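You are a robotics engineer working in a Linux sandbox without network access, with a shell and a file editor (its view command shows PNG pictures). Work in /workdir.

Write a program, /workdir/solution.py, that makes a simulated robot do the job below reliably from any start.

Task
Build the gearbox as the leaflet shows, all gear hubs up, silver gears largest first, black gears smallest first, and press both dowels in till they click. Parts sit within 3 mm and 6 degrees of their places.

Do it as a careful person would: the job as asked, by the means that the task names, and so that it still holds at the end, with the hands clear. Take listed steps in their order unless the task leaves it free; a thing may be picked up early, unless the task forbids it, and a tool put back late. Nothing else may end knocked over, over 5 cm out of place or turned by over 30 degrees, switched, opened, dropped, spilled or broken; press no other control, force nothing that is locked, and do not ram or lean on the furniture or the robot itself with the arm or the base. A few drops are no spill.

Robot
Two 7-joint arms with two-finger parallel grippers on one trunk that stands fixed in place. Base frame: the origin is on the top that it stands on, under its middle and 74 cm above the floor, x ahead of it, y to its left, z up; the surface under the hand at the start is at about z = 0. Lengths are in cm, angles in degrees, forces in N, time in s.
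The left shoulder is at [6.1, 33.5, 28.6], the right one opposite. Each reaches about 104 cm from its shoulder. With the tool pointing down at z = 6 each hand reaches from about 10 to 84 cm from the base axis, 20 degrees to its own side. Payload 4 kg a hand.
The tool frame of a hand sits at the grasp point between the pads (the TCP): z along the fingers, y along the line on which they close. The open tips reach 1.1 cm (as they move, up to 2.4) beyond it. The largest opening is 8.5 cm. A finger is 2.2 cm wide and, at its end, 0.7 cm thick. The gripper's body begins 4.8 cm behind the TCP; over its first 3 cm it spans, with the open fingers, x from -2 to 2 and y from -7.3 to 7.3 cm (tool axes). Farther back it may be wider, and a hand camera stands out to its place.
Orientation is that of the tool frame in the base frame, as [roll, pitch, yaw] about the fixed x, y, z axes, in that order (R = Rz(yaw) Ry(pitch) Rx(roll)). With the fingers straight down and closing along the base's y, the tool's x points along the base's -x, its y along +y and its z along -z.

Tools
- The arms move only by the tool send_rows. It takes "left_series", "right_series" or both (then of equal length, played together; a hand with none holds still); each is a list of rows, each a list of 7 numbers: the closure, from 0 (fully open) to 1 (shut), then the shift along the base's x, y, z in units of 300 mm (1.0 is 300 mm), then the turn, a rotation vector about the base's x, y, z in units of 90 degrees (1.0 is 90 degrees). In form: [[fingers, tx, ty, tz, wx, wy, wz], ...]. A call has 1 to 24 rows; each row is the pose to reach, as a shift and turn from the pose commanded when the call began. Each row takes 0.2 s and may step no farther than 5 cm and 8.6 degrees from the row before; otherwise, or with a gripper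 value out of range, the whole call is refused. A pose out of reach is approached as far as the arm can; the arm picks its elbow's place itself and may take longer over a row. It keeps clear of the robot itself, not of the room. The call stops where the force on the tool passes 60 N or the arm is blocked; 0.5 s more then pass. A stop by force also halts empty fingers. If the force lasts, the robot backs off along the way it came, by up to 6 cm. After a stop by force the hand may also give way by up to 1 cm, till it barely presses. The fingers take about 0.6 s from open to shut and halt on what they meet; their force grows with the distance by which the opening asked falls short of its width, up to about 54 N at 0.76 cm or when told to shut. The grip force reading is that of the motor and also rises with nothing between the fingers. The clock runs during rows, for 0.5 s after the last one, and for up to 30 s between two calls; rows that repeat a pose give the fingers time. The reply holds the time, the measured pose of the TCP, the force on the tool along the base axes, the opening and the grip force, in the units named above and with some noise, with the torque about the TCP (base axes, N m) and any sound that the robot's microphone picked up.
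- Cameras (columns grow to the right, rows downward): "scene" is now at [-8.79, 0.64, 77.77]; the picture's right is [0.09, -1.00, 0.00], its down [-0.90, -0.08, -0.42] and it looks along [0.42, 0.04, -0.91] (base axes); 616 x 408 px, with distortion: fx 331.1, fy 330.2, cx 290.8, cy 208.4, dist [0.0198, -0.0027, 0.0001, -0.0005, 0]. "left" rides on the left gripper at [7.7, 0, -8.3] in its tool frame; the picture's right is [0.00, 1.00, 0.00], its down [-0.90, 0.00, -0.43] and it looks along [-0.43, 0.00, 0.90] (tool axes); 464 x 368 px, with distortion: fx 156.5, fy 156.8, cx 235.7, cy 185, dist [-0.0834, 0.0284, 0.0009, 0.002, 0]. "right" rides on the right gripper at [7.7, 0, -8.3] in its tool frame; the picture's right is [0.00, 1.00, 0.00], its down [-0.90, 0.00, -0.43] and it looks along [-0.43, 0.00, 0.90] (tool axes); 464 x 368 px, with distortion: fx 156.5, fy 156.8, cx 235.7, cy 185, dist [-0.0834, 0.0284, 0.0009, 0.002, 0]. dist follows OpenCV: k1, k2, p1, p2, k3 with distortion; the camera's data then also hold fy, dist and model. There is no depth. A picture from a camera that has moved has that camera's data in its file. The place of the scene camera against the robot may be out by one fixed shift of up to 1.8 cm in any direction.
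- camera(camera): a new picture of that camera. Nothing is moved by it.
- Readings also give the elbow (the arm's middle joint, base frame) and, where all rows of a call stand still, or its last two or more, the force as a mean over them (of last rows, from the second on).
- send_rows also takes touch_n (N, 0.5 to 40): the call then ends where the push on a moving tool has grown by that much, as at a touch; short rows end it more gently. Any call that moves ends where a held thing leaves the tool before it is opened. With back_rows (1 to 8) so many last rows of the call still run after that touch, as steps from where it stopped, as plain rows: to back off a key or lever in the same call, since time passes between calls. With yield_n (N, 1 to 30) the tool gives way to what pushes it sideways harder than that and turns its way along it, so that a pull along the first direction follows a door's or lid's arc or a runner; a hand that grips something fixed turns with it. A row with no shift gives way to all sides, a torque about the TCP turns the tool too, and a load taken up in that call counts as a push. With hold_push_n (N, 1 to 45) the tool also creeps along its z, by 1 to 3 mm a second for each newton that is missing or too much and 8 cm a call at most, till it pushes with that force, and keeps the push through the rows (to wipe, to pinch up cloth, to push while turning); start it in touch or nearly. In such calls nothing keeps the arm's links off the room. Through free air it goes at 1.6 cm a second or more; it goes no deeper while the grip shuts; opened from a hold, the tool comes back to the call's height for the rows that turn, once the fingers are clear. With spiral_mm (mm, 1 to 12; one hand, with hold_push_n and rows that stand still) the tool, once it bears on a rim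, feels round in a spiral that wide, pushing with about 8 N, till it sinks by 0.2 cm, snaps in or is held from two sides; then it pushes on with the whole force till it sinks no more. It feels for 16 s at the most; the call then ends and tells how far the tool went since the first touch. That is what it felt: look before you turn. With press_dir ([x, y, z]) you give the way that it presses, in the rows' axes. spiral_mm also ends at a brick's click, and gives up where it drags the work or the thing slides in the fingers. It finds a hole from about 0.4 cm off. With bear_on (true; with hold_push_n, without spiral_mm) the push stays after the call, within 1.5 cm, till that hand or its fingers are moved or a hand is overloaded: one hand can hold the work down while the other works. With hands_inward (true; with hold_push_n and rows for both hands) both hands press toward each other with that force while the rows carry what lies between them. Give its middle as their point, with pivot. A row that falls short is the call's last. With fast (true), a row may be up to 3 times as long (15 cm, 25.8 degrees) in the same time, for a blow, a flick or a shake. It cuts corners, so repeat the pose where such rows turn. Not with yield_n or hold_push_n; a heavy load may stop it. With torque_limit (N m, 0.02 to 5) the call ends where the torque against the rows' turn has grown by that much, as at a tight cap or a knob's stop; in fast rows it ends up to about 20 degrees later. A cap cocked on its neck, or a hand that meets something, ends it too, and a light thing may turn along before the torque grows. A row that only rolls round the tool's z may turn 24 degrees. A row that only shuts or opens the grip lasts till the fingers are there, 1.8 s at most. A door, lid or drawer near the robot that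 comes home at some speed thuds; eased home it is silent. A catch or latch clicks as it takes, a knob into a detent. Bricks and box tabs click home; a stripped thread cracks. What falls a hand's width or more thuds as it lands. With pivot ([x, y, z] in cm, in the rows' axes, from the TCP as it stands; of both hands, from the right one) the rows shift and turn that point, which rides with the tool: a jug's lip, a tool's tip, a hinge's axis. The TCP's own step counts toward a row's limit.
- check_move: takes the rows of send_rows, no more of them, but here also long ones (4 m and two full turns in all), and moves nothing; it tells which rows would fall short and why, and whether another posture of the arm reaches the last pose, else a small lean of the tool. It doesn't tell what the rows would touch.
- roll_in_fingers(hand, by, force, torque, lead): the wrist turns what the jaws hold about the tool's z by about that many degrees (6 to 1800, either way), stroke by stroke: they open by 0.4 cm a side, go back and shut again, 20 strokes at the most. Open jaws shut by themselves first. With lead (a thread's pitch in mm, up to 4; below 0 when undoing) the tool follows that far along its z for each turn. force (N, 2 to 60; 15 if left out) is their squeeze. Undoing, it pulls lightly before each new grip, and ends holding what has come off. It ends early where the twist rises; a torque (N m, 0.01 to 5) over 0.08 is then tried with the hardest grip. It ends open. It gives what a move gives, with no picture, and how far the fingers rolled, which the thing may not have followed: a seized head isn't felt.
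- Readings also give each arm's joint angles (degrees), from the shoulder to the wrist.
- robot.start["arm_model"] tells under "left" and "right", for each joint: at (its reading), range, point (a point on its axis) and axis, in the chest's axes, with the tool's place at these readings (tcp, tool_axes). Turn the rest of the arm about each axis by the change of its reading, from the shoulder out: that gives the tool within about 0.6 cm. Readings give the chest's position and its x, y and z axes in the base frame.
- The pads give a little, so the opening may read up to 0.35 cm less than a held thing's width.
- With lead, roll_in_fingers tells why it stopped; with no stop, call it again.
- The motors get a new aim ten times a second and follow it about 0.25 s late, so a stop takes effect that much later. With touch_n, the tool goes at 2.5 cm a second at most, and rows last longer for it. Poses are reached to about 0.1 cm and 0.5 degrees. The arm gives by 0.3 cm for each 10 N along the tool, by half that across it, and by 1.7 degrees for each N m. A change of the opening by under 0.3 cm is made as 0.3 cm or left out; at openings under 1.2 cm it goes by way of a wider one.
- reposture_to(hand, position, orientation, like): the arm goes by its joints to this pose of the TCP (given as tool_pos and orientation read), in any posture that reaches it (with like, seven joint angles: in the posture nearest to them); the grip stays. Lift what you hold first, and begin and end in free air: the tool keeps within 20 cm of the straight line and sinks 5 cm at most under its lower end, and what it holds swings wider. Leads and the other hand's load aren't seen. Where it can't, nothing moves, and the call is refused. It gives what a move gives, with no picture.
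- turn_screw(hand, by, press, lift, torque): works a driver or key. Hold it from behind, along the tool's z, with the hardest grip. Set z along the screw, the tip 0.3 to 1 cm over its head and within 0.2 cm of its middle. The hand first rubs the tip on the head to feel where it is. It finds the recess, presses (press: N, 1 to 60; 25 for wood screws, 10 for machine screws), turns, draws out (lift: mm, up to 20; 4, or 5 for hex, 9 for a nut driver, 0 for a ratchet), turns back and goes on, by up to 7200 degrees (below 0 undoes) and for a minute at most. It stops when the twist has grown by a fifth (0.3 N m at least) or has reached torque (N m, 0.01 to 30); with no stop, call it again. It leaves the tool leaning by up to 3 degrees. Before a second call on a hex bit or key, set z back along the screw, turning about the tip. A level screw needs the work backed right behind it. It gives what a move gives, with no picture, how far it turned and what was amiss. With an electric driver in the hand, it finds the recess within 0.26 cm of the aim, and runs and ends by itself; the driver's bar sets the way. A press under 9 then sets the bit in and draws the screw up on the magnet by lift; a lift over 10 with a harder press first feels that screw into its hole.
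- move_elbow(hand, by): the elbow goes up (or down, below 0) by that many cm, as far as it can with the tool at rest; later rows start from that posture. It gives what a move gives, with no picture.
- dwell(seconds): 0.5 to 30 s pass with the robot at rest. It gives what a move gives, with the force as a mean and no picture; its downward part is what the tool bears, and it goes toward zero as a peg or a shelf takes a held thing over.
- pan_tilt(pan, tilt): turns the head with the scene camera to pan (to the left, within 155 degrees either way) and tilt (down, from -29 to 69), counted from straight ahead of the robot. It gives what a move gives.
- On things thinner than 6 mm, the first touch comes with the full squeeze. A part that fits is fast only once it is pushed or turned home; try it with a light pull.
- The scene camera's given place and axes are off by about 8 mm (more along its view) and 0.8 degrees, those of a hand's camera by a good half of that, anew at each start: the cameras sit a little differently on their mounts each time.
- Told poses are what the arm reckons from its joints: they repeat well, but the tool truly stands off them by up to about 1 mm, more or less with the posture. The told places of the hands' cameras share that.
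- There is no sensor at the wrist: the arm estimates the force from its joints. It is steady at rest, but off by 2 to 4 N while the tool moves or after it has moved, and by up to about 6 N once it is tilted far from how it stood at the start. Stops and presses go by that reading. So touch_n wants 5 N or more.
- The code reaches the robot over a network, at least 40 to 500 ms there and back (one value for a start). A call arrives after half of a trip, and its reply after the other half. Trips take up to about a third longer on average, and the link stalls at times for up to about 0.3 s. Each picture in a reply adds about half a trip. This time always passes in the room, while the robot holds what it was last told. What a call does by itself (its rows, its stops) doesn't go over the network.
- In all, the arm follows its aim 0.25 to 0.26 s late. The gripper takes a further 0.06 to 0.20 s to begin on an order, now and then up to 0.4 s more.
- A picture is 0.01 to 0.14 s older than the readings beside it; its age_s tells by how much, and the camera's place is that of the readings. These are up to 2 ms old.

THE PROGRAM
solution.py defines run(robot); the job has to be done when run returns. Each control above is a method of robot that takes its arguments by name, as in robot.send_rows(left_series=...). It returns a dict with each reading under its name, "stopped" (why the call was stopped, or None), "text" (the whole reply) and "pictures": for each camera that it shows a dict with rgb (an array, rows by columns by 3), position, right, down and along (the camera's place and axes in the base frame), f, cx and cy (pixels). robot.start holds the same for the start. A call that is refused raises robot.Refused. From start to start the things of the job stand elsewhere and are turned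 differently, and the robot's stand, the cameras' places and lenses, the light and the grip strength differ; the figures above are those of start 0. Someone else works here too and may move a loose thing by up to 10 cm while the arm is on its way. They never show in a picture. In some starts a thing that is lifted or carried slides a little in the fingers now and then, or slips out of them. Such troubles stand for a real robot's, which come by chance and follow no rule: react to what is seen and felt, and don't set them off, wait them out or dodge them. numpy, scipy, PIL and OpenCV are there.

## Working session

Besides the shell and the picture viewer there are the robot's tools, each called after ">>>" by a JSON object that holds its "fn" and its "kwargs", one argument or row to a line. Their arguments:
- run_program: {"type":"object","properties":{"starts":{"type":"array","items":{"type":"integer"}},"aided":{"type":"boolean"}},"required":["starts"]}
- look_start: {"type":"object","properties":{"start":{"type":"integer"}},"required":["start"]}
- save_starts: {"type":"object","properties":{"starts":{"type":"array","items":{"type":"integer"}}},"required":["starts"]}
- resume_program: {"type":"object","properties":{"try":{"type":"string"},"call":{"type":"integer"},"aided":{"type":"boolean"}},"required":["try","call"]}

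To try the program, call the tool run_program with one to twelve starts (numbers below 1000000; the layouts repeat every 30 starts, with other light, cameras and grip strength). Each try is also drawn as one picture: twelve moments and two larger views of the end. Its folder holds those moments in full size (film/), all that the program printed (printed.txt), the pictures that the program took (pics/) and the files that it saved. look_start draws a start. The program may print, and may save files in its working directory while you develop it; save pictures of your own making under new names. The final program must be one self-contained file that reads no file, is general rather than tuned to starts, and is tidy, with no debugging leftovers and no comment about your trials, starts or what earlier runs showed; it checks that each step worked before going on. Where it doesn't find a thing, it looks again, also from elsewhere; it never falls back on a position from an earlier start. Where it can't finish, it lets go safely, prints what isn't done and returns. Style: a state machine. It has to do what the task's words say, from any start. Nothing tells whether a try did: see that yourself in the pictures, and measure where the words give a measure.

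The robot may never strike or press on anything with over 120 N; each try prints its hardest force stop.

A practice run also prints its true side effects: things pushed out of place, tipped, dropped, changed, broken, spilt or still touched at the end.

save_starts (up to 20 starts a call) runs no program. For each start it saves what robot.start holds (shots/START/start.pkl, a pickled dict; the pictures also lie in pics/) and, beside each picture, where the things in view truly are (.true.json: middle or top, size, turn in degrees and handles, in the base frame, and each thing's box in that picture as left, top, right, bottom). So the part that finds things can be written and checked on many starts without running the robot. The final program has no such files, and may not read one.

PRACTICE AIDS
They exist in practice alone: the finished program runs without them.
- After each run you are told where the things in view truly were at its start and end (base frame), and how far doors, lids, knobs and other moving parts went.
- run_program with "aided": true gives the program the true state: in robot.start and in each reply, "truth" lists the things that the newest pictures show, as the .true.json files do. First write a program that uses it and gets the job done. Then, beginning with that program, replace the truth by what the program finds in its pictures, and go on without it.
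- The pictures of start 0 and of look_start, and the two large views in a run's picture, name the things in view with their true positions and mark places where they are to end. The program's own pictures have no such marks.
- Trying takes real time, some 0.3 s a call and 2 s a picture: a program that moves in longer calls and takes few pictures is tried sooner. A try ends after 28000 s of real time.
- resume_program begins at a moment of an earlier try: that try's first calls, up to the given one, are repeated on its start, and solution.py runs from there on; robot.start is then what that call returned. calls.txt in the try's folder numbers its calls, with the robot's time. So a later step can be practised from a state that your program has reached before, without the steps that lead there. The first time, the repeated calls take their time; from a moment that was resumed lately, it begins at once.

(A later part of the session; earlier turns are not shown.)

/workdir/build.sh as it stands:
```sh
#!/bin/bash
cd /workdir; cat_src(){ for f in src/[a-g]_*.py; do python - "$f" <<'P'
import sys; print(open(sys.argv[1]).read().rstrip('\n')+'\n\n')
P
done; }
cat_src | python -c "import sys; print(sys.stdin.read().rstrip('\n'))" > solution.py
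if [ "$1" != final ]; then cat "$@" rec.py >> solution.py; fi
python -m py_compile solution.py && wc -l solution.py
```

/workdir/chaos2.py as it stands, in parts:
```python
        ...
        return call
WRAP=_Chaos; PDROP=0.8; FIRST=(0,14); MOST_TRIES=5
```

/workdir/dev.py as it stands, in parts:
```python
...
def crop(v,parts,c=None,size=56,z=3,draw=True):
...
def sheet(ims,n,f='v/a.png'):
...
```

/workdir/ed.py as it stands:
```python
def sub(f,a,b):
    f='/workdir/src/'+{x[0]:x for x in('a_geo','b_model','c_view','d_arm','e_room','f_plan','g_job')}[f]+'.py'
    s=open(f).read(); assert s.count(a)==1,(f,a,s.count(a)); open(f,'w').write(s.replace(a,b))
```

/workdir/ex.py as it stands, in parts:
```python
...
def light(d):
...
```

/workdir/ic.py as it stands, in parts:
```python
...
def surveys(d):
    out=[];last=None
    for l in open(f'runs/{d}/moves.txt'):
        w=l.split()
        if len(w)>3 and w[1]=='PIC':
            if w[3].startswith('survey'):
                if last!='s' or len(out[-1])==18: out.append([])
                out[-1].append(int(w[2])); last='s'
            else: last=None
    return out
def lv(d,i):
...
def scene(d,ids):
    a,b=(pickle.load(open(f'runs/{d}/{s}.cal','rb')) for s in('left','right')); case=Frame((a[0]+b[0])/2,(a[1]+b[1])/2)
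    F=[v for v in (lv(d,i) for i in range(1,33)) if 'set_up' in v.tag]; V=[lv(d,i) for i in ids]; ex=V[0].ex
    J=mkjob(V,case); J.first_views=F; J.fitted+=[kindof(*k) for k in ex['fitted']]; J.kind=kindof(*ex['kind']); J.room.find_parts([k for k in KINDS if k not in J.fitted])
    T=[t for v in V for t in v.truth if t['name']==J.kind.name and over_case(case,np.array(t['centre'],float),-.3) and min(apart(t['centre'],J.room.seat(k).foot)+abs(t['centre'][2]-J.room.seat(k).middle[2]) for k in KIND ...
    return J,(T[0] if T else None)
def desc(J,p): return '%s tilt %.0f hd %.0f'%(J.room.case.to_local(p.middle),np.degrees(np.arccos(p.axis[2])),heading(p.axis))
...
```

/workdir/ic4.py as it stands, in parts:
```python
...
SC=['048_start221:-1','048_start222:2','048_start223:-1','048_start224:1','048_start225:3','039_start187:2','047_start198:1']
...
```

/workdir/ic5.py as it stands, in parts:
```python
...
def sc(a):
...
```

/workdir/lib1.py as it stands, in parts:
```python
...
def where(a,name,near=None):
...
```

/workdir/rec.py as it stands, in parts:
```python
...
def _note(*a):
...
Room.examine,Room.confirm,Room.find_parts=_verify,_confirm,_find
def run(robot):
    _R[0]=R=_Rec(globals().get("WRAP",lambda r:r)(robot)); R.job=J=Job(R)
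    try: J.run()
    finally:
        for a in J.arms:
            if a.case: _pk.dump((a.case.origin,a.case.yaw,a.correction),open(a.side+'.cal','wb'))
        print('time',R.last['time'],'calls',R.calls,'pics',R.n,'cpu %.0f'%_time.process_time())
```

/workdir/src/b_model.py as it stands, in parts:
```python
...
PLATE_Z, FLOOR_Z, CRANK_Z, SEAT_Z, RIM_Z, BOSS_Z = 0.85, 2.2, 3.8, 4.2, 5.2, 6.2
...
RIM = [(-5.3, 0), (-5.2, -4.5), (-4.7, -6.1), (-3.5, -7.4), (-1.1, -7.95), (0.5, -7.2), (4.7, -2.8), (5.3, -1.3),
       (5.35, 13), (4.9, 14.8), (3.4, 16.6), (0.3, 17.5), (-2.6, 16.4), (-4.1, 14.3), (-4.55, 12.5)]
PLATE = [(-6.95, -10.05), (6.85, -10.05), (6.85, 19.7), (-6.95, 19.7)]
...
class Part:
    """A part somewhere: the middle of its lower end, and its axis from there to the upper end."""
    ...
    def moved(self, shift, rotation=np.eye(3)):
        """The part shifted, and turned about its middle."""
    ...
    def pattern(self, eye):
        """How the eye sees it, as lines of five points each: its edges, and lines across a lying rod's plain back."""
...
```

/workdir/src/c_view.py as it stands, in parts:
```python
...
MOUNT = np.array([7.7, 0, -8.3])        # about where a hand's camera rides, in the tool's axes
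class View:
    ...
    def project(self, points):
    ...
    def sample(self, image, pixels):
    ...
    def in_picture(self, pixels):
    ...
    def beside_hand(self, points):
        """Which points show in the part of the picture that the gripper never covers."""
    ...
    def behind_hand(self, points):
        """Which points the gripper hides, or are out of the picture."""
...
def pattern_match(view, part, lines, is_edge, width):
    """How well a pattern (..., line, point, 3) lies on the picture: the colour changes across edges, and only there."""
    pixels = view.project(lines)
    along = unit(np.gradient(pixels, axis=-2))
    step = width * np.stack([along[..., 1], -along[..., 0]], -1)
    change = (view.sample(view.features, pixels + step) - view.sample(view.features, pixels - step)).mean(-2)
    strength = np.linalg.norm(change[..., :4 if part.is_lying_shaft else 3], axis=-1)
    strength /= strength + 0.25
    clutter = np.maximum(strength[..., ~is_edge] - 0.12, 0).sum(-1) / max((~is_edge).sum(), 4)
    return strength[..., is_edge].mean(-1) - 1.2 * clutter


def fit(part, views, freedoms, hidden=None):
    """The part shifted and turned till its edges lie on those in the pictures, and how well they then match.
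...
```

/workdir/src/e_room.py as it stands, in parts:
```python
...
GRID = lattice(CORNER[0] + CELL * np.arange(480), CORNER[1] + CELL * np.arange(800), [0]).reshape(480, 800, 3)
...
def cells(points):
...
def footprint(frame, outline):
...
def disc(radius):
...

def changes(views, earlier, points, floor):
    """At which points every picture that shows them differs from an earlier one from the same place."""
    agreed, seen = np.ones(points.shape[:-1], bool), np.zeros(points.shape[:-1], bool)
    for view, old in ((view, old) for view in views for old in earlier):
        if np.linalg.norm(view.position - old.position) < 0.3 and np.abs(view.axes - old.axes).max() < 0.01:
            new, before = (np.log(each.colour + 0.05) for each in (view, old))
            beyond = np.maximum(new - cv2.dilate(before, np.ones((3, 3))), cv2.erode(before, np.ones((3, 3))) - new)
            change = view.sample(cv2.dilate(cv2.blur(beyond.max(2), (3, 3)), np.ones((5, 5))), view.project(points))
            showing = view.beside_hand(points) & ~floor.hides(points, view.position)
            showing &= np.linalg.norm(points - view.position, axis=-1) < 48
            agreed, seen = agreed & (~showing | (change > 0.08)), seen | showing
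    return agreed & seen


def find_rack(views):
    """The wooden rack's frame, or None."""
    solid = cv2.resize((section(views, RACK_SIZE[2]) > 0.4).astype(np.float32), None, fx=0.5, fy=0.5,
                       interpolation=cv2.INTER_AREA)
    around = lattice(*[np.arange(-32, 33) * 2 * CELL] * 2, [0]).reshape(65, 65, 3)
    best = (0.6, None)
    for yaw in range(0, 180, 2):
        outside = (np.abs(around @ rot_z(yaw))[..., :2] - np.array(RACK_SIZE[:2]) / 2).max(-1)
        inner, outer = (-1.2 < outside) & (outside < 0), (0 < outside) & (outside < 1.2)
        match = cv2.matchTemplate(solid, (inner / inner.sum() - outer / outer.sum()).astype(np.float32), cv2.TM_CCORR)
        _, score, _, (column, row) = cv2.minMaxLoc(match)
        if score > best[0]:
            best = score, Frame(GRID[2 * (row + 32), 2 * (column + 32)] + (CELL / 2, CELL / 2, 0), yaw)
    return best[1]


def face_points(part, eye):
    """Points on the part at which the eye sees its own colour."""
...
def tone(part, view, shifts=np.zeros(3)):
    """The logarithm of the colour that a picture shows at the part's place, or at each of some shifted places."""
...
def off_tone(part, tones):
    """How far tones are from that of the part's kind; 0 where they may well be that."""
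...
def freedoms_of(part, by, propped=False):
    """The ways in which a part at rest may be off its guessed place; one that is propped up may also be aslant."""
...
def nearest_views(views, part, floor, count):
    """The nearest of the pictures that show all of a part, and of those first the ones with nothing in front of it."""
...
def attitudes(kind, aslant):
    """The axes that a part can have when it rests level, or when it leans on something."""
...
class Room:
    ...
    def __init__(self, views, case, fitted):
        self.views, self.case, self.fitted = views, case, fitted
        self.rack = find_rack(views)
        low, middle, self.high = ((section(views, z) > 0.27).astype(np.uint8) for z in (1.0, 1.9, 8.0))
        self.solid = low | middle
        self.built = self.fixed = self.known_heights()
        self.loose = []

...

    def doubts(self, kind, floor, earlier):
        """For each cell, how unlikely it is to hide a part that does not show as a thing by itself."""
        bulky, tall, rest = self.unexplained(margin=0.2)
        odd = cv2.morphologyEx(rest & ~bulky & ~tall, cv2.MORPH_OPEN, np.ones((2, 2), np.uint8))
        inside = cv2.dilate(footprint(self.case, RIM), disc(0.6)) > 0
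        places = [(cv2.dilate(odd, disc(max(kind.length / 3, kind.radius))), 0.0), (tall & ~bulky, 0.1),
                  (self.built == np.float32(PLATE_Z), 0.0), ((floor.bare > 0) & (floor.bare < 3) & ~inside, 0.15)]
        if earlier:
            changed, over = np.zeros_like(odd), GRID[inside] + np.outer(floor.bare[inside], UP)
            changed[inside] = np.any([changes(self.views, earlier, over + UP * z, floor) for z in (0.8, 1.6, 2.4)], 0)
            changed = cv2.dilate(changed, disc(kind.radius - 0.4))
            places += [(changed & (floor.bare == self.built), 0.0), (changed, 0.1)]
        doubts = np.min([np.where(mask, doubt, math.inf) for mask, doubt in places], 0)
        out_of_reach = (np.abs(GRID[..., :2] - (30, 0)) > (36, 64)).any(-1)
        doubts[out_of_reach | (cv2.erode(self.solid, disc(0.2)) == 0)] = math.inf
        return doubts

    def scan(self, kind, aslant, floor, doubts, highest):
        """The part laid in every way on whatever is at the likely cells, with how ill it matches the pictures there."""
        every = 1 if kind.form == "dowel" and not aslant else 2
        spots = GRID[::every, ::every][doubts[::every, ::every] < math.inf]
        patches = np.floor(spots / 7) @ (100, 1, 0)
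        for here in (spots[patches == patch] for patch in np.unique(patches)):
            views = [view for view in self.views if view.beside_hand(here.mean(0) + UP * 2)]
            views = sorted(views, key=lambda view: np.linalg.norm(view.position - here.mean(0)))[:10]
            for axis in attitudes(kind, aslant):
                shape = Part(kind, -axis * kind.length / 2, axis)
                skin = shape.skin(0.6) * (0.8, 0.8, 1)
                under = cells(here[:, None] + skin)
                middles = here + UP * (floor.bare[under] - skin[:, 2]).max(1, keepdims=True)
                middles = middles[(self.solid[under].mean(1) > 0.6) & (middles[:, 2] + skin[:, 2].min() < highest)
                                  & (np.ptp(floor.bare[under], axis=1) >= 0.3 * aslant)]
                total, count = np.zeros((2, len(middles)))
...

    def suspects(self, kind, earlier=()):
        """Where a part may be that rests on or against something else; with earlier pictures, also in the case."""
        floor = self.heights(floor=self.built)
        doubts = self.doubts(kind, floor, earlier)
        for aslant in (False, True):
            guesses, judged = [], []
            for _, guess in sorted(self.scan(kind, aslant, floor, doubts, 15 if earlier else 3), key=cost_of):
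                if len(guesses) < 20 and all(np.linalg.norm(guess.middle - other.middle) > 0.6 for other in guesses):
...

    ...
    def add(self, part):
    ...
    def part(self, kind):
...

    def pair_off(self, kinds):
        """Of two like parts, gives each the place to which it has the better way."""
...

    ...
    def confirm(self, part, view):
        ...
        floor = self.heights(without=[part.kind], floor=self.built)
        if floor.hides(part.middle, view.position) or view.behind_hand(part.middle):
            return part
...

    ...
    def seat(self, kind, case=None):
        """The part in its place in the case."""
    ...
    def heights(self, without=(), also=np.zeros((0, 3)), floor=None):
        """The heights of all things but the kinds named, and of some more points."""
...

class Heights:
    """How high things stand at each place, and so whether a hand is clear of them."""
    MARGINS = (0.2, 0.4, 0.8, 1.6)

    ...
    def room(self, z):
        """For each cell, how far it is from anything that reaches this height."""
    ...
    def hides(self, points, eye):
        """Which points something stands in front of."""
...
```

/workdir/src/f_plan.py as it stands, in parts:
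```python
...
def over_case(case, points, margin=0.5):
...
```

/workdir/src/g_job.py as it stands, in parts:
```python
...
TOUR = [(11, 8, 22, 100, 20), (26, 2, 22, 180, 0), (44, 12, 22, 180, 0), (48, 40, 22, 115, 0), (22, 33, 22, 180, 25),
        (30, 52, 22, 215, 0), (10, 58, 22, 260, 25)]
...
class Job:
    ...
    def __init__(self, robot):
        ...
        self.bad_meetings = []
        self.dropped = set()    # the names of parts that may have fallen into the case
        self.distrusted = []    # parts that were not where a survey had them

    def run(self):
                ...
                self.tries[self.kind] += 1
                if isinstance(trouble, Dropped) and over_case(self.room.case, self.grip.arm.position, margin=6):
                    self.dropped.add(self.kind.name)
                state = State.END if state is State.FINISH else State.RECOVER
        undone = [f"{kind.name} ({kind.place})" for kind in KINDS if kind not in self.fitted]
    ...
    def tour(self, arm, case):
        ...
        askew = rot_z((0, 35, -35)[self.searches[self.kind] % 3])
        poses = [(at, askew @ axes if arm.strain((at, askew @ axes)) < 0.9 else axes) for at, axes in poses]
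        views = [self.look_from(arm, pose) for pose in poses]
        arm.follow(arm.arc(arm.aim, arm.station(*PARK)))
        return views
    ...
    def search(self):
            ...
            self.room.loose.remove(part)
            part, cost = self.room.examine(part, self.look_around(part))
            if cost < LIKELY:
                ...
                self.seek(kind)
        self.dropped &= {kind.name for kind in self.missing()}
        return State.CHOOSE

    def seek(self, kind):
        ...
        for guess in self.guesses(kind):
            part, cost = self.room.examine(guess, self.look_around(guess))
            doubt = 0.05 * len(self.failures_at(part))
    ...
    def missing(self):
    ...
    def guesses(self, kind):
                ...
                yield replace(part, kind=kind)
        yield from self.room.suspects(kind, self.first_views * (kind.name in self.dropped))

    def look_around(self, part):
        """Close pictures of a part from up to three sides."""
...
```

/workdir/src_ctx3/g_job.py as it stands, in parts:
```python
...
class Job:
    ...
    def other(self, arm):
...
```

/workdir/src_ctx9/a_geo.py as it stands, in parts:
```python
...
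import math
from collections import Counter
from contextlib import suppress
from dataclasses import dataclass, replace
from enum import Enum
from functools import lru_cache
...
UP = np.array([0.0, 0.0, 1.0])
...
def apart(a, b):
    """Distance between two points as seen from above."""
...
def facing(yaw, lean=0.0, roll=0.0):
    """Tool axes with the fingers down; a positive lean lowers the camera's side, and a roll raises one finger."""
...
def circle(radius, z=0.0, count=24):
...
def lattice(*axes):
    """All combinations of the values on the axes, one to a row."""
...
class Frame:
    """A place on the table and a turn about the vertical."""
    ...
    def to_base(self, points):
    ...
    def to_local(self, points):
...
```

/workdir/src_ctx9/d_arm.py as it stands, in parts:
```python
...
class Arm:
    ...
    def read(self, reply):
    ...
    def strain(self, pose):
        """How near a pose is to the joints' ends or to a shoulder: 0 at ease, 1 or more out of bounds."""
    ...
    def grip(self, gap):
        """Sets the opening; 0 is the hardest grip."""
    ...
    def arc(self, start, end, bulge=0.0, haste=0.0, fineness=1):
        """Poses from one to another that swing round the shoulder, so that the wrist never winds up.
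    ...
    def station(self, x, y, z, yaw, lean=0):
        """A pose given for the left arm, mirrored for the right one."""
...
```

```bash
cd /workdir && python - <<'E'
from ed import sub
import re
sub('a','from collections import Counter\nfrom contextlib import suppress\n','from collections import Counter\nfrom contextlib import suppress\nfrom copy import copy\n')
sub('c','''    strength /= strength + 0.25
''','''    strength = np.nan_to_num(strength / (strength + 0.25), nan=0.25)
''')
s=open('src/e_room.py').read()
i=s.index('def changes('); j=s.index('def find_rack(')
s=s[:i]+s[j:]
open('src/e_room.py','w').write(s)
sub('e','''    def doubts(self, kind, floor, earlier):''','''    def doubts(self, kind, floor):''')
sub('e','''        inside = cv2.dilate(footprint(self.case, RIM), disc(0.6)) > 0
''','')
sub('e','''(floor.bare < 3) & ~inside, 0.15)]
        if earlier:
            changed, over = np.zeros_like(odd), GRID[inside] + np.outer(floor.bare[inside], UP)
            changed[inside] = np.any([changes(self.views, earlier, over + UP * z, floor) for z in (0.8, 1.6, 2.4)], 0)
            changed = cv2.dilate(changed, disc(kind.radius - 0.4))
            places += [(changed & (floor.bare == self.built), 0.0), (changed, 0.1)]
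''','''(floor.bare < 3) & ~self.inside, 0.15)]
''')
sub('e','''        self.rack = find_rack(views)
''','''        self.rack, self.inside = find_rack(views), cv2.dilate(footprint(case, RIM), disc(0.6)) > 0
''')
sub('e','def scan(self, kind, aslant, floor, doubts, highest):','def scan(self, kind, aslant, floor, doubts):')
sub('e','skin[:, 2].min() < highest)','skin[:, 2].min() < 3)')
sub('e','''    def suspects(self, kind, earlier=()):
        """Where a part may be that rests on or against something else; with earlier pictures, also in the case."""''','''    def suspects(self, kind):
        """Where a part may be that rests on or against something else."""''')
sub('e','self.doubts(kind, floor, earlier)','self.doubts(kind, floor)')
sub('e','floor, doubts, 15 if earlier else 3), key','floor, doubts), key')
sub('e','''        if floor.hides(part.middle, view.position) or view.behind_hand(part.middle):''','''        if self.in_case(part) or floor.hides(part.middle, view.position) or view.behind_hand(part.middle):''')
sub('e','''    def pair_off(self, kinds):''','''    def in_case(self, part):
        return bool(self.inside[cells(part.middle)] and part.middle[2] > FLOOR_Z)

    def pair_off(self, kinds):''')
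sub('e','''class Heights:
''','''class Salvage:
    """The search for a part that has fallen into the case, by what has changed since pictures of the empty case."""

    def __init__(self, room, earlier):
        self.room, self.floor = room, room.heights(floor=room.built)
        middle, corners = room.case.to_base((0, 4, SEAT_Z)), room.case.to_base([(*corner, SEAT_Z) for corner in PLATE])
        self.views = []
        for view, old in ((view, old) for view in room.views for old in earlier if view is not old):
            same = np.linalg.norm(view.position - old.position) < 0.3 and np.abs(view.axes - old.axes).max() < 0.01
            if same and view.beside_hand(middle) and apart(view.position, middle) < 24:
                warp = cv2.getPerspectiveTransform(*(np.float32(each.project(corners)) for each in (old, view)))
                self.views.append(self.reduced(view, cv2.warpPerspective(old.colour, warp, view.grey.shape[::-1])))

    def reduced(self, view, before):
        """A picture with its colours taken relative to those before, and the fitted parts blanked out."""
        view, blank = copy(view), np.zeros(view.grey.shape, np.uint8)
        change = 0.45 * np.log((view.colour + 0.05) / (before + 0.05))
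        view.features = change + 2 * (change - change.mean(2, keepdims=True))
        for kind in self.room.fitted:
            pixels = np.round(view.project(self.room.seat(kind).skin(0.08))).astype(int)
            blank[tuple(pixels[view.in_picture(pixels)].T[::-1])] = 1
        view.features[cv2.dilate(blank, np.ones((3, 3))) > 0] = np.nan
        return view

    def shows(self, view, points):
        return view.beside_hand(points) & ~self.floor.hides(points, view.position)

    @staticmethod
    def sameness(view, points):
        """The share of the points (..., point, 3) at which a picture has not changed."""
        change = np.linalg.norm(view.sample(view.features, view.project(points)), axis=-1)
        return np.nan_to_num(1 - np.minimum(change / 0.15, 1), nan=0.2).mean(-1)

    def costs(self, shape, middles, views, showing, width):
        """How ill a part matches the pictures at each of the middles; its shape is given about the origin."""
        skin = shape.skin(0.6)
        gaps = middles[:, 2:] + skin[:, 2] - self.floor.bare[cells(middles[:, None] + skin)]
        sunk = (gaps < -0.4).mean(1)
        resting, (total, count) = (sunk < 0.15) & (gaps.min(1) < 0.4), np.zeros((2, len(middles)))
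        for view, shown in zip(views, showing & resting):
            if shown.any():
                at, eye = middles[shown], view.position - middles[shown].mean(0)
                lines, is_edge = shape.pattern(eye)
                total[shown] += (0.22 * off_tone(shape, tone(shape, view, at))
                                 + 0.4 * self.sameness(view, face_points(shape, eye) + at[:, None])
                                 - pattern_match(view, shape, lines[:, ::2] + at[:, None, None], is_edge, width))
                count += shown
        return np.where(resting, 0.6 * sunk + total / (count + 0.3), math.inf)

    def cost(self, part, views):
        showing = np.array([self.shows(view, part.middle[None]) for view in views])
        return self.costs(part.moved(-part.middle), part.middle[None], views, showing, 1.0)[0]

    def ranked(self, kind, middles, views):
        """The best ways in which a kind could rest at about one of the middles, each with its cost."""
        patches, options, guesses = np.floor(middles / 6) @ (100, 1, 0), [], []
        for here in (middles[patches == patch] for patch in np.unique(patches)):
            showing = np.array([self.shows(view, here) for view in views])
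            for axis in attitudes(kind, False) + attitudes(kind, True):
                shape = Part(kind, -axis * kind.length / 2, axis)
                costs = self.costs(shape, here, views, showing, 1.5)
                options += [(costs[i], shape.moved(here[i])) for i in np.argsort(costs)[:4] if costs[i] < 0]
        for _, guess in sorted(options, key=cost_of):
            if len(guesses) < 16 and all(np.linalg.norm(guess.middle - other.middle) > 0.6
                                         or guess.axis @ other.axis < 0.8 for other in guesses):
                guesses.append(guess)
        for by in (0.8, 0.5):
            guesses = [fit(guess, nearest_views(views, guess, self.floor, 5) or views,
                           freedoms_of(guess, by, propped=True), self.floor.hides)[0] for guess in guesses]
        return sorted(((self.cost(guess, views), guess) for guess in guesses), key=cost_of)

    def suspects(self, kind):
        """Where in the case a part may be."""
        spots = GRID[::2, ::2][self.room.inside[::2, ::2]]
        middles = np.concatenate([spots + UP * z for z in np.arange(FLOOR_Z + 0.5, 13, 0.4)])
        seen = np.zeros(len(middles), bool)
        for view in self.views:
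            showing = self.shows(view, middles)
            keep = ~showing | (self.sameness(view, middles[:, None] + circle(0.6 * kind.radius, 0, 6)) < 0.4)
            middles, seen = middles[keep], (seen | showing)[keep]
        ranked = self.ranked(kind, middles[seen], self.views)
        return [part for i, (cost, part) in enumerate(ranked)
                if cost < -0.25 and all(apart(part.middle, better.middle) > 2 for _, better in ranked[:i])][:2]

    def examine(self, guess, views):
        """A suspected part fitted to close pictures as well, and how badly it matches what has changed."""
        views = [self.reduced(view, 3.0) for view in views] + self.views
        ranked = self.ranked(guess.kind, guess.middle + lattice(*[np.arange(-4, 5) * 0.4] * 3), views)
        return (ranked[0][1], self.cost(ranked[0][1], self.views) + 0.05) if ranked and self.views else (guess, 0.0)


class Heights:
''')
sub('g','''        self.dropped = set()    # the names of parts that may have fallen into the case
''','')
sub('g','''                if isinstance(trouble, Dropped) and over_case(self.room.case, self.grip.arm.position, margin=6):
                    self.dropped.add(self.kind.name)
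''','')
sub('g','''        self.dropped &= {kind.name for kind in self.missing()}
''','')
sub('g','''        yield from self.room.suspects(kind, self.first_views * (kind.name in self.dropped))
''','''        yield from Salvage(self.room, self.first_views).suspects(kind)
        yield from self.room.suspects(kind)

    def examine(self, guess):
        """A part as close pictures show it, and how badly it matches them."""
        scene = Salvage(self.room, self.first_views) if self.room.in_case(guess) else self.room
        return scene.examine(guess, self.look_around(guess))
''')
sub('g','part, cost = self.room.examine(part, self.look_around(part))','part, cost = self.examine(part)')
sub('g','part, cost = self.room.examine(guess, self.look_around(guess))','part, cost = self.examine(guess)')
sub('g','''        poses = [(at, askew @ axes if arm.strain((at, askew @ axes)) < 0.9 else axes) for at, axes in poses]
''','''        poses = [(at, askew @ axes if arm.strain((at, askew @ axes)) < 0.9 else axes) for at, axes in poses]
        poses[2:2] = [(case.to_base((x - MOUNT[0], 2 + 5 * arm.sign, 20)), facing(180)) for x in (-4, 5)]
''')
E
cat > ic6.py <<'E'
from ic5 import *
def pics(d,tag): return [int(w[2]) for w in map(str.split,open(f'runs/{d}/moves.txt')) if len(w)>3 and w[1]=='PIC' and tag in w[3]]
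def err(p,T): return 'off %.2f %.0f'%(np.linalg.norm(p.middle-T.middle),np.degrees(np.arccos(np.clip(p.axis@T.axis if not p.kind.is_even else abs(p.axis@T.axis),-1,1))))
if __name__=='__main__':
  for i in sys.argv[1:]:
    a=SC[int(i)] if i.isdigit() else i; J,T=sc(a); t0=time.time(); S=Salvage(J.room,J.first_views); print(a,J.kind.name,desc(J,T),'views',len(S.views),'cost %.2f'%S.cost(T,S.views))
    G=S.suspects(J.kind)
    for p in G: print('     %.2f'%S.cost(p,S.views),desc(J,p),err(p,T),'%.0fs'%(time.time()-t0))
    d,n=a.split(':'); ss=surveys(d); lo=ss[int(n)][-1]; hi=min([s[0] for s in ss if s[0]>lo]+[999]); C=[lv(d,k) for k in pics(d,'look_around') if lo<k<hi]
    C=[v for v in C if np.linalg.norm(v.position-T.middle)<19 and v.beside_hand(T.middle)][:3]
    if C and G:
        p,c=S.examine(G[0],C); print('   close',len(C),'%.2f'%c,desc(J,p),err(p,T),'%.0fs'%(time.time()-t0),flush=True)
E
(timeout 570 python ic6.py 0 1 2 > a.out 2>&1 &) ; timeout 570 python ic6.py 3 4 5 6 > b.out 2>&1; sleep 20; cat a.out b.out
```

```text
048_start221:-1 large black gear [4.2  0.01 5.4 ] tilt 120 hd 0 views 4 cost -0.24
     -0.36 [ 4.56 -0.57  6.47] tilt 73 hd -19 off 1.27 50 63s
048_start222:2 medium black gear [3.71 3.15 4.6 ] tilt 151 hd 2 views 3 cost -0.36
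     -0.41 [4.37 2.17 5.52] tilt 73 hd 155 off 1.49 132 71s
   close 2 -0.33 [3.85 3.17 4.8 ] tilt 149 hd -2 off 0.24 3 147s
048_start223:-1 short kick spindle [-3.46 -3.87  6.2 ] tilt 13 hd -14 views 7 cost -0.44
     -0.45 [-3.55 -3.82  6.16] tilt 13 hd -20 off 0.12 1 150s
048_start224:1 small silver gear [3.93 0.31 6.5 ] tilt 52 hd 8 views 3 cost -0.27
     -0.33 [3.92 0.24 6.01] tilt 136 hd 176 off 0.49 168 62s
   close 2 -0.27 [3.93 0.45 6.6 ] tilt 135 hd 173 off 0.17 167 118s
048_start225:3 kick ratchet [-3.73 -2.04  3.6 ] tilt 90 hd 165 views 3 cost -0.16
     -0.34 [-3.91 -0.91  4.61] tilt 55 hd 2 off 1.53 38 37s
   close 3 -0.17 [-4.2  -1.94  3.94] tilt 79 hd 2 off 0.59 21 117s
039_start187:2 kick pinion [-3.99 -2.14  4.  ] tilt 90 hd 171 views 4 cost -0.02
     -0.37 [-3.37 -1.26  4.5 ] tilt 51 hd 4 off 1.19 139 70s
   close 3 -0.31 [-3.73 -1.84  4.7 ] tilt 110 hd -20 off 0.81 158 139s
047_start198:1 hollow dowel [ 0.51 12.27  3.5 ] tilt 144 hd 57 views 4 cost -0.48
     -0.30 [3.82 4.9  3.18] tilt 88 hd -4 off 8.09 76 26s
     -0.28 [ 0.39 12.19  2.87] tilt 33 hd 13 off 0.65 64 26s
   close 3 -0.23 [3.78 4.87 3.04] tilt 82 hd -6 off 8.10 81 65s
```

```bash
cd /workdir && python - <<'E'
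from ed import sub
sub('g','poses[2:2] = [(case','poses[1:1] = [(case')
sub('e','self.cost(ranked[0][1], self.views) + 0.05) if','self.cost(ranked[0][1], self.views)) if')
s=open('rec.py').read()
s=s.replace("def run(robot):","""_se,_ss=Salvage.examine,Salvage.suspects
def _sexamine(s,g,views):
    p,c=_se(s,g,views); _note('salvage',g.kind.name,s.room.case.to_local(g.middle),'->',s.room.case.to_local(p.middle),p.axis,'%.2f'%c); return p,c
def _ssus(s,k):
    r=_ss(s,k); _note('suspects',k.name,len(s.views),[(s.room.case.to_local(p.middle),round(float(s.cost(p,s.views)),2)) for p in r]); return r
Salvage.examine,Salvage.suspects=_sexamine,_ssus
def run(robot):""").replace("'cpu %.0f'%_time.process_time())","'cpu %.0f'%_time.process_time(),'MB',__import__('resource').getrusage(0).ru_maxrss//1000)")
open('rec.py','w').write(s)
s=open('chaos2.py').read().replace('MOST_TRIES=5','MOST_TRIES=6').replace('FIRST=(0,14)','FIRST=(1,12)'); open('chaos2.py','w').write(s)
s=open('ic.py').read().replace('len(out[-1])==18','len(out[-1])==(18 if int(d[:3])<49 else 22)').replace('range(1,33)','range(1,40)'); open('ic.py','w').write(s)
E
cat > z2.py <<'E'
from ex import *
J=light('047_start205')
for x0 in(28.5,33.5):
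  for y0 in(2.3,-12.7):
    case=Frame(np.array([x0,y0,0]),0)
    for arm in J.arms:
        P=[arm.station(*TOUR[0])]+[(case.to_base((x - MOUNT[0], 2 + 5 * arm.sign, 20)), facing(180)) for x in (-4, 5)]+[arm.station(*TOUR[1])]
        print(x0,y0,arm.side,['%.2f'%max(arm.strain(p) for p in arm.arc(a,b)) for a,b in zip(P,P[1:])])
E
python z2.py; ./build.sh chaos2.py; (python ex.py $(cat setA | cut -d' ' -f1-3) > a.out 2>&1 &); python ex.py $(cat setB | cut -d' ' -f6-8); sleep 10; cat a.out
```

```text
28.5 2.3 left ['0.74', '0.74', '0.62']
28.5 2.3 right ['0.56', '0.53', '0.48']
28.5 -12.7 left ['0.61', '0.61', '0.53']
28.5 -12.7 right ['0.87', '0.87', '0.74']
33.5 2.3 left ['0.68', '0.68', '0.52']
33.5 2.3 right ['0.56', '0.50', '0.48']
33.5 -12.7 left ['0.57', '0.57', '0.49']
33.5 -12.7 right ['0.81', '0.81', '0.64']
2181 solution.py
t70 21s len 990 over 135 | r6 r7 r7 r9 l20 r18 r8 l8 l6 r8 l6 l6 l6 l7 rSlHSr13 rSrHSl1
t71 18s len 904 over 93 | r6 r8 r7 l5 l8 l5 l6 l8 r6 l8 l6 l6 l6 r8 lHSr1 rHSl1
192 20s len 963 over 92 | l6 r7 r7 r5 l8 l5 r6 l8 l6 r8 l6 l6 l6 r6 rSrHSl1 lSlHSr1
[[ 39.  46.  38.  43.  53.  50.  46.  62.  57.  67.  61.  50.  50.  52. 114. 123.]
 [  6.   7.   7.   6.  12.   9.   7.   8.   6.   8.   6.   6.   6.   7.   5.   1.]] [952. 106.]
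198 20s len 1007 over 95 | lHS6 r7 r7 l7 l8 l5 l6 l8 l6 l8 l6 r7 r6 r8 lHSr1 rHSl1
205 15s len 876 over 92 | r6 r7 r7 l5 l8 r5 l6 r8 l6 l8 l6 r7 l6 l7 -0 rHSl1
206 18s len 802 over 87 | -0 r7 r7 l5 l8 l6 r6 l8 l6 l8 r6 r7 l6 l7 lSlHSr1 rHSl1
[[ 43.  44.  39.  41.  70.  34.  58.  62.  68.  60.  59.  45.  36.  53.  49. 133.]
 [  4.   7.   7.   6.   8.   5.   6.   8.   6.   8.   6.   7.   6.   7.   0.   1.]] [895.  91.]
```

>>> {"fn": "run_program", "kwargs": {
  "starts": [226,227,228,229],
  "aided": true
}}

```text
start 226: the program ran to its end; ended at 3228 s after 966 calls; force stops 0; side effects: gb ratchet on the floor; picture: runs/049_start226/film.png
truly, at the start (base frame, cm): black mainshaft middle [44.0, -19.9, 6.7], turned -86.0 degrees; silver layshaft middle [44.4, -24.9, 6.0], turned -86.0 degrees; short kick spindle middle [22.2, -15.6, 3.8], turned -46.0 degrees; largest silver gear middle [25.7, 34.9, 0.8], turned -92.0 degrees; large silver gear middle [36.5, 38.6, 0.8], turned 33.0 degrees; medium silver gear middle [16.5, -0.1, 0.8], turned -67.0 degrees; small silver gear middle [20.7, 8.1, 0.8], turned -132.0 degrees; small black gear middle [47.7, 15.4, 0.8], turned -76.0 degrees; medium black gear middle [15.2, 15.8, 0.8], turned 84.0 degrees; large black gear middle [39.7, 25.3, 0.8], turned 142.0 degrees; kick pinion middle [47.4, -7.8, 0.8], turned 147.0 degrees; kick ratchet middle [30.1, -42.9, 0.5], turned -120.0 degrees; sealed bearing middle [35.1, -23.8, 0.5], turned -65.0 degrees; sealed bearing middle [35.2, -17.8, 0.5], turned -166.0 degrees; hollow dowel middle [39.8, -22.6, 0.6], turned 67.0 degrees; hollow dowel middle [24.5, -25.2, 0.6], turned 30.0 degrees
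truly, at the end (base frame, cm): black mainshaft middle [33.5, 1.4, 8.3], turned 19.0 degrees; silver layshaft middle [33.5, -2.8, 7.6], turned -27.0 degrees; short kick spindle middle [31.9, -7.3, 6.1], turned 119.0 degrees; largest silver gear middle [33.5, -2.9, 5.3], turned 25.0 degrees; large silver gear middle [36.5, 38.6, 0.8], turned 33.0 degrees; medium silver gear middle [16.5, -0.1, 0.8], turned -67.0 degrees; small silver gear middle [20.7, 8.1, 0.8], turned -132.0 degrees; small black gear middle [36.6, 0.2, 3.6], turned -91.0 degrees; medium black gear middle [15.2, 15.8, 0.8], turned 84.0 degrees; large black gear middle [39.7, 25.3, 0.8], turned 142.0 degrees; kick pinion middle [31.9, -7.3, 5.3], turned -139.0 degrees; sealed bearing middle [35.1, -23.8, 0.5], turned -65.0 degrees; sealed bearing middle [35.2, -17.8, 0.5], turned -166.0 degrees; hollow dowel middle [39.8, -22.6, 0.6], turned 67.0 degrees; hollow dowel middle [24.5, -25.2, 0.6], turned 30.0 degrees; folded orange t-shirt middle [30.0, 80.8, 2.9], turned -89.0 degrees
  drop largest silver gear [ 0.4 -0.1 16.4]
INSERT largest silver gear: it slipped out of the fingers
  drop kick ratchet [-4.4 -4.2 11.8]
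INSERT kick ratchet: it slipped out of the fingers
  drop small black gear [ 2.4  3.9 16.5]
INSERT small black gear: it slipped out of the fingers
PICK small black gear: the fingers closed to 0.00 cm, not to 3.30
PICK small black gear: the fingers closed to 0.00 cm, not to 3.30
PICK small black gear: the fingers closed to 0.00 cm, not to 3.30
PICK small black gear: the fingers closed to 0.00 cm, not to 3.30
PICK small black gear: the fingers closed to 0.00 cm, not to 3.30
Not fitted: kick ratchet (kick), small black gear (main), large silver gear (lay), medium black gear (main), medium silver gear (lay), large black gear (main), small silver gear (lay), sealed bearing (main), sealed bearing (lay), hollow dowel (near boss), hollow dowel (far boss)
time 3227.2 calls 963 pics 304 cpu 1861 MB 852

start 227: the program ran to its end; ended at 2494 s after 861 calls; force stops 0; side effects: none; picture: runs/049_start227/film.png
truly, at the start (base frame, cm): black mainshaft middle [43.5, -22.2, 6.7], turned -89.0 degrees; silver layshaft middle [43.6, -27.2, 6.0], turned -89.0 degrees; short kick spindle middle [38.1, -16.8, 3.8], turned 101.0 degrees; largest silver gear middle [23.8, 35.6, 0.8], turned -50.0 degrees; large silver gear middle [36.3, 31.8, 0.8], turned 50.0 degrees; medium silver gear middle [48.6, 14.4, 0.8], turned 144.0 degrees; small silver gear middle [31.5, 24.1, 0.8], turned -26.0 degrees; small black gear middle [19.8, 8.7, 0.8], turned 142.0 degrees; medium black gear middle [38.7, 41.8, 0.8], turned -15.0 degrees; large black gear middle [47.8, 23.0, 0.8], turned 105.0 degrees; kick pinion middle [28.9, -26.5, 0.8], turned -175.0 degrees; kick ratchet middle [61.6, -28.5, 0.5], turned -158.0 degrees; sealed bearing middle [45.6, -6.8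, 0.5], turned -30.0 degrees; sealed bearing middle [52.2, -31.4, 0.5], turned 118.0 degrees; hollow dowel middle [17.6, -13.3, 0.6], turned -163.0 degrees; hollow dowel middle [36.1, -22.4, 0.6], turned 107.0 degrees
truly, at the end (base frame, cm): black mainshaft middle [33.5, 1.4, 8.3], turned -15.0 degrees; silver layshaft middle [33.5, -2.8, 7.6], turned -89.0 degrees; short kick spindle middle [31.9, -7.3, 6.1], turned 74.0 degrees; largest silver gear middle [33.5, -2.8, 5.3], turned -155.0 degrees; large silver gear middle [33.5, -2.8, 6.9], turned 156.0 degrees; medium silver gear middle [48.6, 14.4, 0.8], turned 144.0 degrees; small silver gear middle [31.5, 24.1, 0.8], turned -26.0 degrees; small black gear middle [30.1, -0.6, 3.4], turned -27.0 degrees; medium black gear middle [38.7, 41.8, 0.8], turned -15.0 degrees; large black gear middle [47.8, 23.0, 0.8], turned 105.0 degrees; kick pinion middle [31.9, -7.3, 5.3], turned -28.0 degrees; kick ratchet middle [31.8, -7.3, 6.6], turned 37.0 degrees; sealed bearing middle [45.6, -6.8, 0.5], turned -30.0 degrees; sealed bearing middle [52.2, -31.4, 0.5], turned 118.0 degrees; hollow dowel middle [17.6, -13.3, 0.6], turned -163.0 degrees; hollow dowel middle [36.1, -22.4, 0.6], turned 107.0 degrees
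  drop small black gear [-5.2  3.8 16.5]
INSERT small black gear: it slipped out of the fingers
PICK small black gear: the fingers closed to 0.00 cm, not to 3.30
  drop large silver gear [ 4.1 -0.4 16.4]
INSERT large silver gear: it slipped out of the fingers
INSERT large silver gear: it slipped out of the fingers
CHOOSE small black gear: no finger room at it
CHOOSE small black gear: no finger room at it
Not fitted: small black gear (main), medium black gear (main), medium silver gear (lay), large black gear (main), small silver gear (lay), sealed bearing (main), sealed bearing (lay), hollow dowel (near boss), hollow dowel (far boss)
time 2494.1 calls 859 pics 259 cpu 1698 MB 895

start 228: the program ran to its end; ended at 2431 s after 827 calls; force stops 0; side effects: none; picture: runs/049_start228/film.png
truly, at the start (base frame, cm): black mainshaft middle [40.8, -10.0, 6.7], turned -89.0 degrees; silver layshaft middle [40.8, -15.0, 6.0], turned -89.0 degrees; short kick spindle middle [16.7, -3.0, 0.9], turned 86.0 degrees; largest silver gear middle [32.0, 23.3, 0.8], turned 117.0 degrees; large silver gear middle [45.2, 43.1, 0.8], turned -178.0 degrees; medium silver gear middle [41.8, 12.2, 0.8], turned 0.0 degrees; small silver gear middle [18.2, 22.0, 0.8], turned -61.0 degrees; small black gear middle [18.4, 30.4, 0.8], turned 60.0 degrees; medium black gear middle [35.3, 44.6, 0.8], turned -66.0 degrees; large black gear middle [44.0, 30.6, 0.8], turned -7.0 degrees; kick pinion middle [19.6, -26.9, 0.8], turned 66.0 degrees; kick ratchet middle [16.0, 1.7, 0.5], turned 83.0 degrees; sealed bearing middle [16.4, 14.5, 0.5], turned 93.0 degrees; sealed bearing middle [38.9, -49.3, 0.5], turned -143.0 degrees; hollow dowel middle [13.6, -13.8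, 0.6], turned 145.0 degrees; hollow dowel middle [49.8, -25.2, 0.6], turned -98.0 degrees
truly, at the end (base frame, cm): black mainshaft middle [28.5, 1.4, 8.3], turned -15.0 degrees; silver layshaft middle [28.5, -2.8, 7.6], turned -103.0 degrees; short kick spindle middle [26.8, -7.3, 6.1], turned 125.0 degrees; largest silver gear middle [28.4, -2.8, 5.3], turned 9.0 degrees; large silver gear middle [28.5, -2.8, 6.9], turned 89.0 degrees; medium silver gear middle [30.2, -6.4, 4.3], turned -130.0 degrees; small silver gear middle [18.2, 22.0, 0.8], turned -61.0 degrees; small black gear middle [28.5, 1.4, 6.9], turned 122.0 degrees; medium black gear middle [31.7, -0.1, 3.9], turned 32.0 degrees; large black gear middle [44.0, 30.6, 0.8], turned -7.0 degrees; kick pinion middle [26.9, -7.3, 5.3], turned -112.0 degrees; kick ratchet middle [26.8, -7.3, 6.6], turned 53.0 degrees; sealed bearing middle [16.4, 14.5, 0.5], turned 93.0 degrees; sealed bearing middle [38.9, -49.3, 0.5], turned -143.0 degrees; hollow dowel middle [13.6, -13.8, 0.6], turned 145.0 degrees; hollow dowel middle [49.8, -25.2, 0.6], turned -98.0 degrees
  drop medium black gear [ 1.9  4.  16.5]
INSERT medium black gear: it slipped out of the fingers
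  drop medium silver gear [ 5.2 -0.4 16.4]
INSERT medium silver gear: it slipped out of the fingers
PICK medium silver gear: the fingers closed to 0.00 cm, not to 4.20
PICK medium silver gear: the fingers met something on the way down
CHOOSE medium silver gear: no finger room at it
PICK medium silver gear: the fingers closed to 0.00 cm, not to 4.20
Not fitted: medium black gear (main), medium silver gear (lay), large black gear (main), small silver gear (lay), sealed bearing (main), sealed bearing (lay), hollow dowel (near boss), hollow dowel (far boss)
time 2430.6 calls 825 pics 250 cpu 2323 MB 850

start 229: the program ran to its end; ended at 1361 s after 466 calls; force stops 0; side effects: none; picture: runs/049_start229/film.png
truly, at the start (base frame, cm): black mainshaft middle [41.9, -21.1, 6.7], turned -100.0 degrees; silver layshaft middle [41.1, -26.0, 6.0], turned -100.0 degrees; short kick spindle middle [60.6, -30.7, 3.8], turned 157.0 degrees; largest silver gear middle [17.9, 25.9, 0.8], turned 40.0 degrees; large silver gear middle [17.3, 13.1, 0.8], turned 39.0 degrees; medium silver gear middle [38.5, 42.3, 0.8], turned 108.0 degrees; small silver gear middle [19.1, 4.1, 0.8], turned 40.0 degrees; small black gear middle [36.5, 35.5, 0.8], turned -157.0 degrees; medium black gear middle [45.5, 13.1, 0.8], turned 2.0 degrees; large black gear middle [30.0, 24.8, 0.8], turned -98.0 degrees; kick pinion middle [13.3, -15.9, 0.8], turned 179.0 degrees; kick ratchet middle [48.4, -34.6, 0.5], turned -9.0 degrees; sealed bearing middle [24.2, -20.4, 0.5], turned -97.0 degrees; sealed bearing middle [21.1, -9.7, 0.5], turned 179.0 degrees; hollow dowel middle [32.0, -24.0, 0.6], turned -100.0 degrees; hollow dowel middle [31.6, -28.8, 0.6], turned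 -18.0 degrees
truly, at the end (base frame, cm): black mainshaft middle [43.8, -16.1, 6.0], turned -74.0 degrees; silver layshaft middle [33.5, -2.8, 7.6], turned -85.0 degrees; short kick spindle middle [31.9, -7.3, 6.1], turned -79.0 degrees; largest silver gear middle [17.9, 25.9, 0.8], turned 40.0 degrees; large silver gear middle [17.3, 13.1, 0.8], turned 39.0 degrees; medium silver gear middle [38.5, 42.3, 0.8], turned 108.0 degrees; small silver gear middle [19.1, 4.1, 0.8], turned 40.0 degrees; small black gear middle [36.5, 35.5, 0.8], turned -157.0 degrees; medium black gear middle [45.5, 13.1, 0.8], turned 2.0 degrees; large black gear middle [30.0, 24.8, 0.8], turned -98.0 degrees; kick pinion middle [13.3, -15.9, 0.8], turned 179.0 degrees; kick ratchet middle [48.4, -34.6, 0.5], turned -9.0 degrees; sealed bearing middle [24.2, -20.4, 0.5], turned -97.0 degrees; sealed bearing middle [21.1, -9.7, 0.5], turned 179.0 degrees; hollow dowel middle [32.0, -24.0, 0.6], turned -100.0 degrees; hollow dowel middle [31.6, -28.8, 0.6], turned -18.0 degrees
INSERT short kick spindle: it goes in by 2.38 cm only
INSERT black mainshaft: it slipped out of the fingers
CHOOSE black mainshaft: it is not in sight
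ROLL black mainshaft: the fingertips do not bear on it
CHOOSE black mainshaft: it is not in sight
Not fitted: black mainshaft (main), kick pinion (kick), largest silver gear (lay), kick ratchet (kick), small black gear (main), large silver gear (lay), medium black gear (main), medium silver gear (lay), large black gear (main), small silver gear (lay), sealed bearing (main), sealed bearing (lay), hollow dowel (near boss), hollow dowel (far boss)
time 1360.8 calls 466 pics 161 cpu 4386 MB 962
```

```bash
cd /workdir && grep -n "NOTE\|slip\|left the" runs/049_start229/moves.txt | cut -c1-220 | head -40; python - <<'E'
from ic import *
d='049_start229'; S=surveys(d); print([s[0] for s in S])
V=[lv(d,i) for i in S[0]]; t=next(t for v in V for t in v.truth if t['name']=='black mainshaft'); print(t); c=np.array(t['centre'],float)
V=sorted([v for v in V if v.beside_hand(c)],key=lambda v:np.linalg.norm(v.position-c))[:4]
sheet([crop(v,None,c,size=130,z=2,draw=False) if 0 else cv2.resize(cv2.getRectSubPix(gam(v.colour),(140,140),tuple(map(float,v.project(c)))),None,fx=2,fy=2,interpolation=cv2.INTER_CUBIC) for v in V],4)
E
```

```text
83:82 NOTE found 15
84:82 NOTE suspects short kick spindle 0 []
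93:90 NOTE verify short kick spindle [ 60.61 -30.87   3.75] [0. 0. 1.] -> (array([ 60.64, -30.78,   3.75]), array([0., 0., 1.])) [-0.47 -0.46]
98:94 NOTE confirm short kick spindle [ 60.64 -30.78   3.75] -> (array([-0.02,  0.05,  0.  ]), array([0., 0., 1.]))
120:115 NOTE confirm silver layshaft [ 41.21 -26.17   5.95] -> (array([-0.03,  0.09,  0.  ]), array([0., 0., 1.]))
133:127 NOTE confirm black mainshaft [ 42.05 -21.11   6.65] -> (array([ 0.12, -0.15,  0.  ]), array([0., 0., 1.]))
137:131 290.4 insert.travel [black mainshaft] r send  [44.68, -13.09, 16.8] [180, 0, -4] F [-0.2, 0.2, -0.5] gap 0.0 foot 4.03 j [22, 26, -7, 100, 4, 54, -34] ['stopped in row 8 (right hand): the held thing left the tool
190:183 NOTE found 13
191:183 NOTE suspects black mainshaft 7 []
201:192 NOTE verify black mainshaft [27.68 -9.35  2.49] [-0.04  0.96  0.26] -> (array([27.71, -9.47,  2.51]), array([-0.08,  0.99, -0.09])) [-0.14  0.02  0.05  0.06]
213:203 NOTE verify black mainshaft [27.88 11.74  3.09] [ 0.02 -0.97  0.24] -> (array([27.67, 11.96,  1.96]), array([-0.11, -0.99, -0.09])) [-0.23 -0.06 -0.22 -0.05]
222:211 NOTE verify black mainshaft [27.7  13.27  1.63] [-0.04 -0.98  0.2 ] -> (array([27.63, 12.76,  2.51]), array([ 0.05, -0.99, -0.09])) [-0.19  0.    0.12  0.18]
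234:222 NOTE salvage black mainshaft [ 1.41 -6.31  7.54] -> [ 2.1  -7.    6.57] [ 0.65 -0.29 -0.71] 0.15
243:230 NOTE verify black mainshaft [ 36.44 -10.1    5.69] [-0.57  0.3   0.76] -> (array([37.34, -9.96,  5.9 ]), array([-0.43,  0.31,  0.85])) [ 0.17 -0.2 ]
251:237 NOTE salvage black mainshaft [-1.6  17.27  3.5 ] -> [-3.18 16.21  4.1 ] [-0.31  0.48 -0.82] 0.07
305:290 NOTE found 13
306:290 NOTE suspects black mainshaft 2 []
316:299 NOTE verify black mainshaft [27.91 12.11  2.2 ] [-0.06 -0.98  0.17] -> (array([27.91, 11.98,  1.96]), array([-0.09, -0.99, -0.09])) [-0.34  0.01 -0.27  0.07]
328:310 NOTE verify black mainshaft [ 43.95 -16.11   5.95] [0. 0. 1.] -> (array([ 43.97, -16.14,   5.95]), array([0., 0., 1.])) [-0.26 -0.28]
337:318 NOTE verify black mainshaft [27.69 -8.75  2.04] [-0.07  0.93  0.35] -> (array([27.72, -9.5 ,  2.51]), array([-0.09,  0.99, -0.09])) [-0.14  0.07  0.09  0.14]
350:330 NOTE verify black mainshaft [29.6  12.94  5.22] [ 0.32 -0.55  0.77] -> (array([29.2 , 13.62,  4.54]), array([ 0.2 , -0.56,  0.81])) [ 0.42 -0.01]
364:343 NOTE verify black mainshaft [28.01 -9.33  2.28] [-0.16  0.98  0.13] -> (array([27.74, -9.49,  2.51]), array([-0.09,  0.99, -0.09])) [-0.18  0.15  0.02  0.13]
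377:355 NOTE verify black mainshaft [28.   12.02  2.01] [-0.06 -0.99  0.09] -> (array([27.27, 11.95,  1.96]), array([-0.07, -0.99, -0.09])) [-0.18  0.02 -0.16  0.05]
438:415 NOTE found 13
448:424 NOTE verify black mainshaft [27.91 11.98  1.96] [-0.09 -0.99 -0.09] -> (array([27.2 , 11.91,  1.96]), array([-0.08, -0.99, -0.09])) [-0.17  0.03  0.4   0.22]
449:424 NOTE suspects black mainshaft 3 []
458:432 NOTE verify black mainshaft [27.99 12.23  1.97] [-0.05 -0.99  0.1 ] -> (array([27.3 , 11.89,  1.96]), array([-0.06, -0.99, -0.09])) [-0.16 -0.03 -0.14  0.35]
469:442 NOTE verify black mainshaft [ 36.54 -11.9    1.26] [-1.   -0.09 -0.  ] -> (array([ 36.67, -12.08,   1.96]), array([-0.99, -0.07, -0.09])) [-0.14  0.    0.37  0.38]
482:454 NOTE salvage black mainshaft [-5.43  4.69  6.09] -> [-4.9   4.36  4.2 ] [-0.31 -0.47 -0.83] 0.18
492:463 NOTE verify black mainshaft [29.62 12.91  5.28] [ 0.32 -0.55  0.77] -> (array([29.33, 13.32,  4.88]), array([ 0.17, -0.55,  0.81])) [ 0.42 -0.08]
[45, 85, 125]
{'name': 'black mainshaft', 'centre': [43.8, -16.1, 6.0], 'size': [2.6, 2.6, 11.9], 'yaw': -74.0, 'tilt': 0, 'foot_top_z': [0.0, 11.9]}
```

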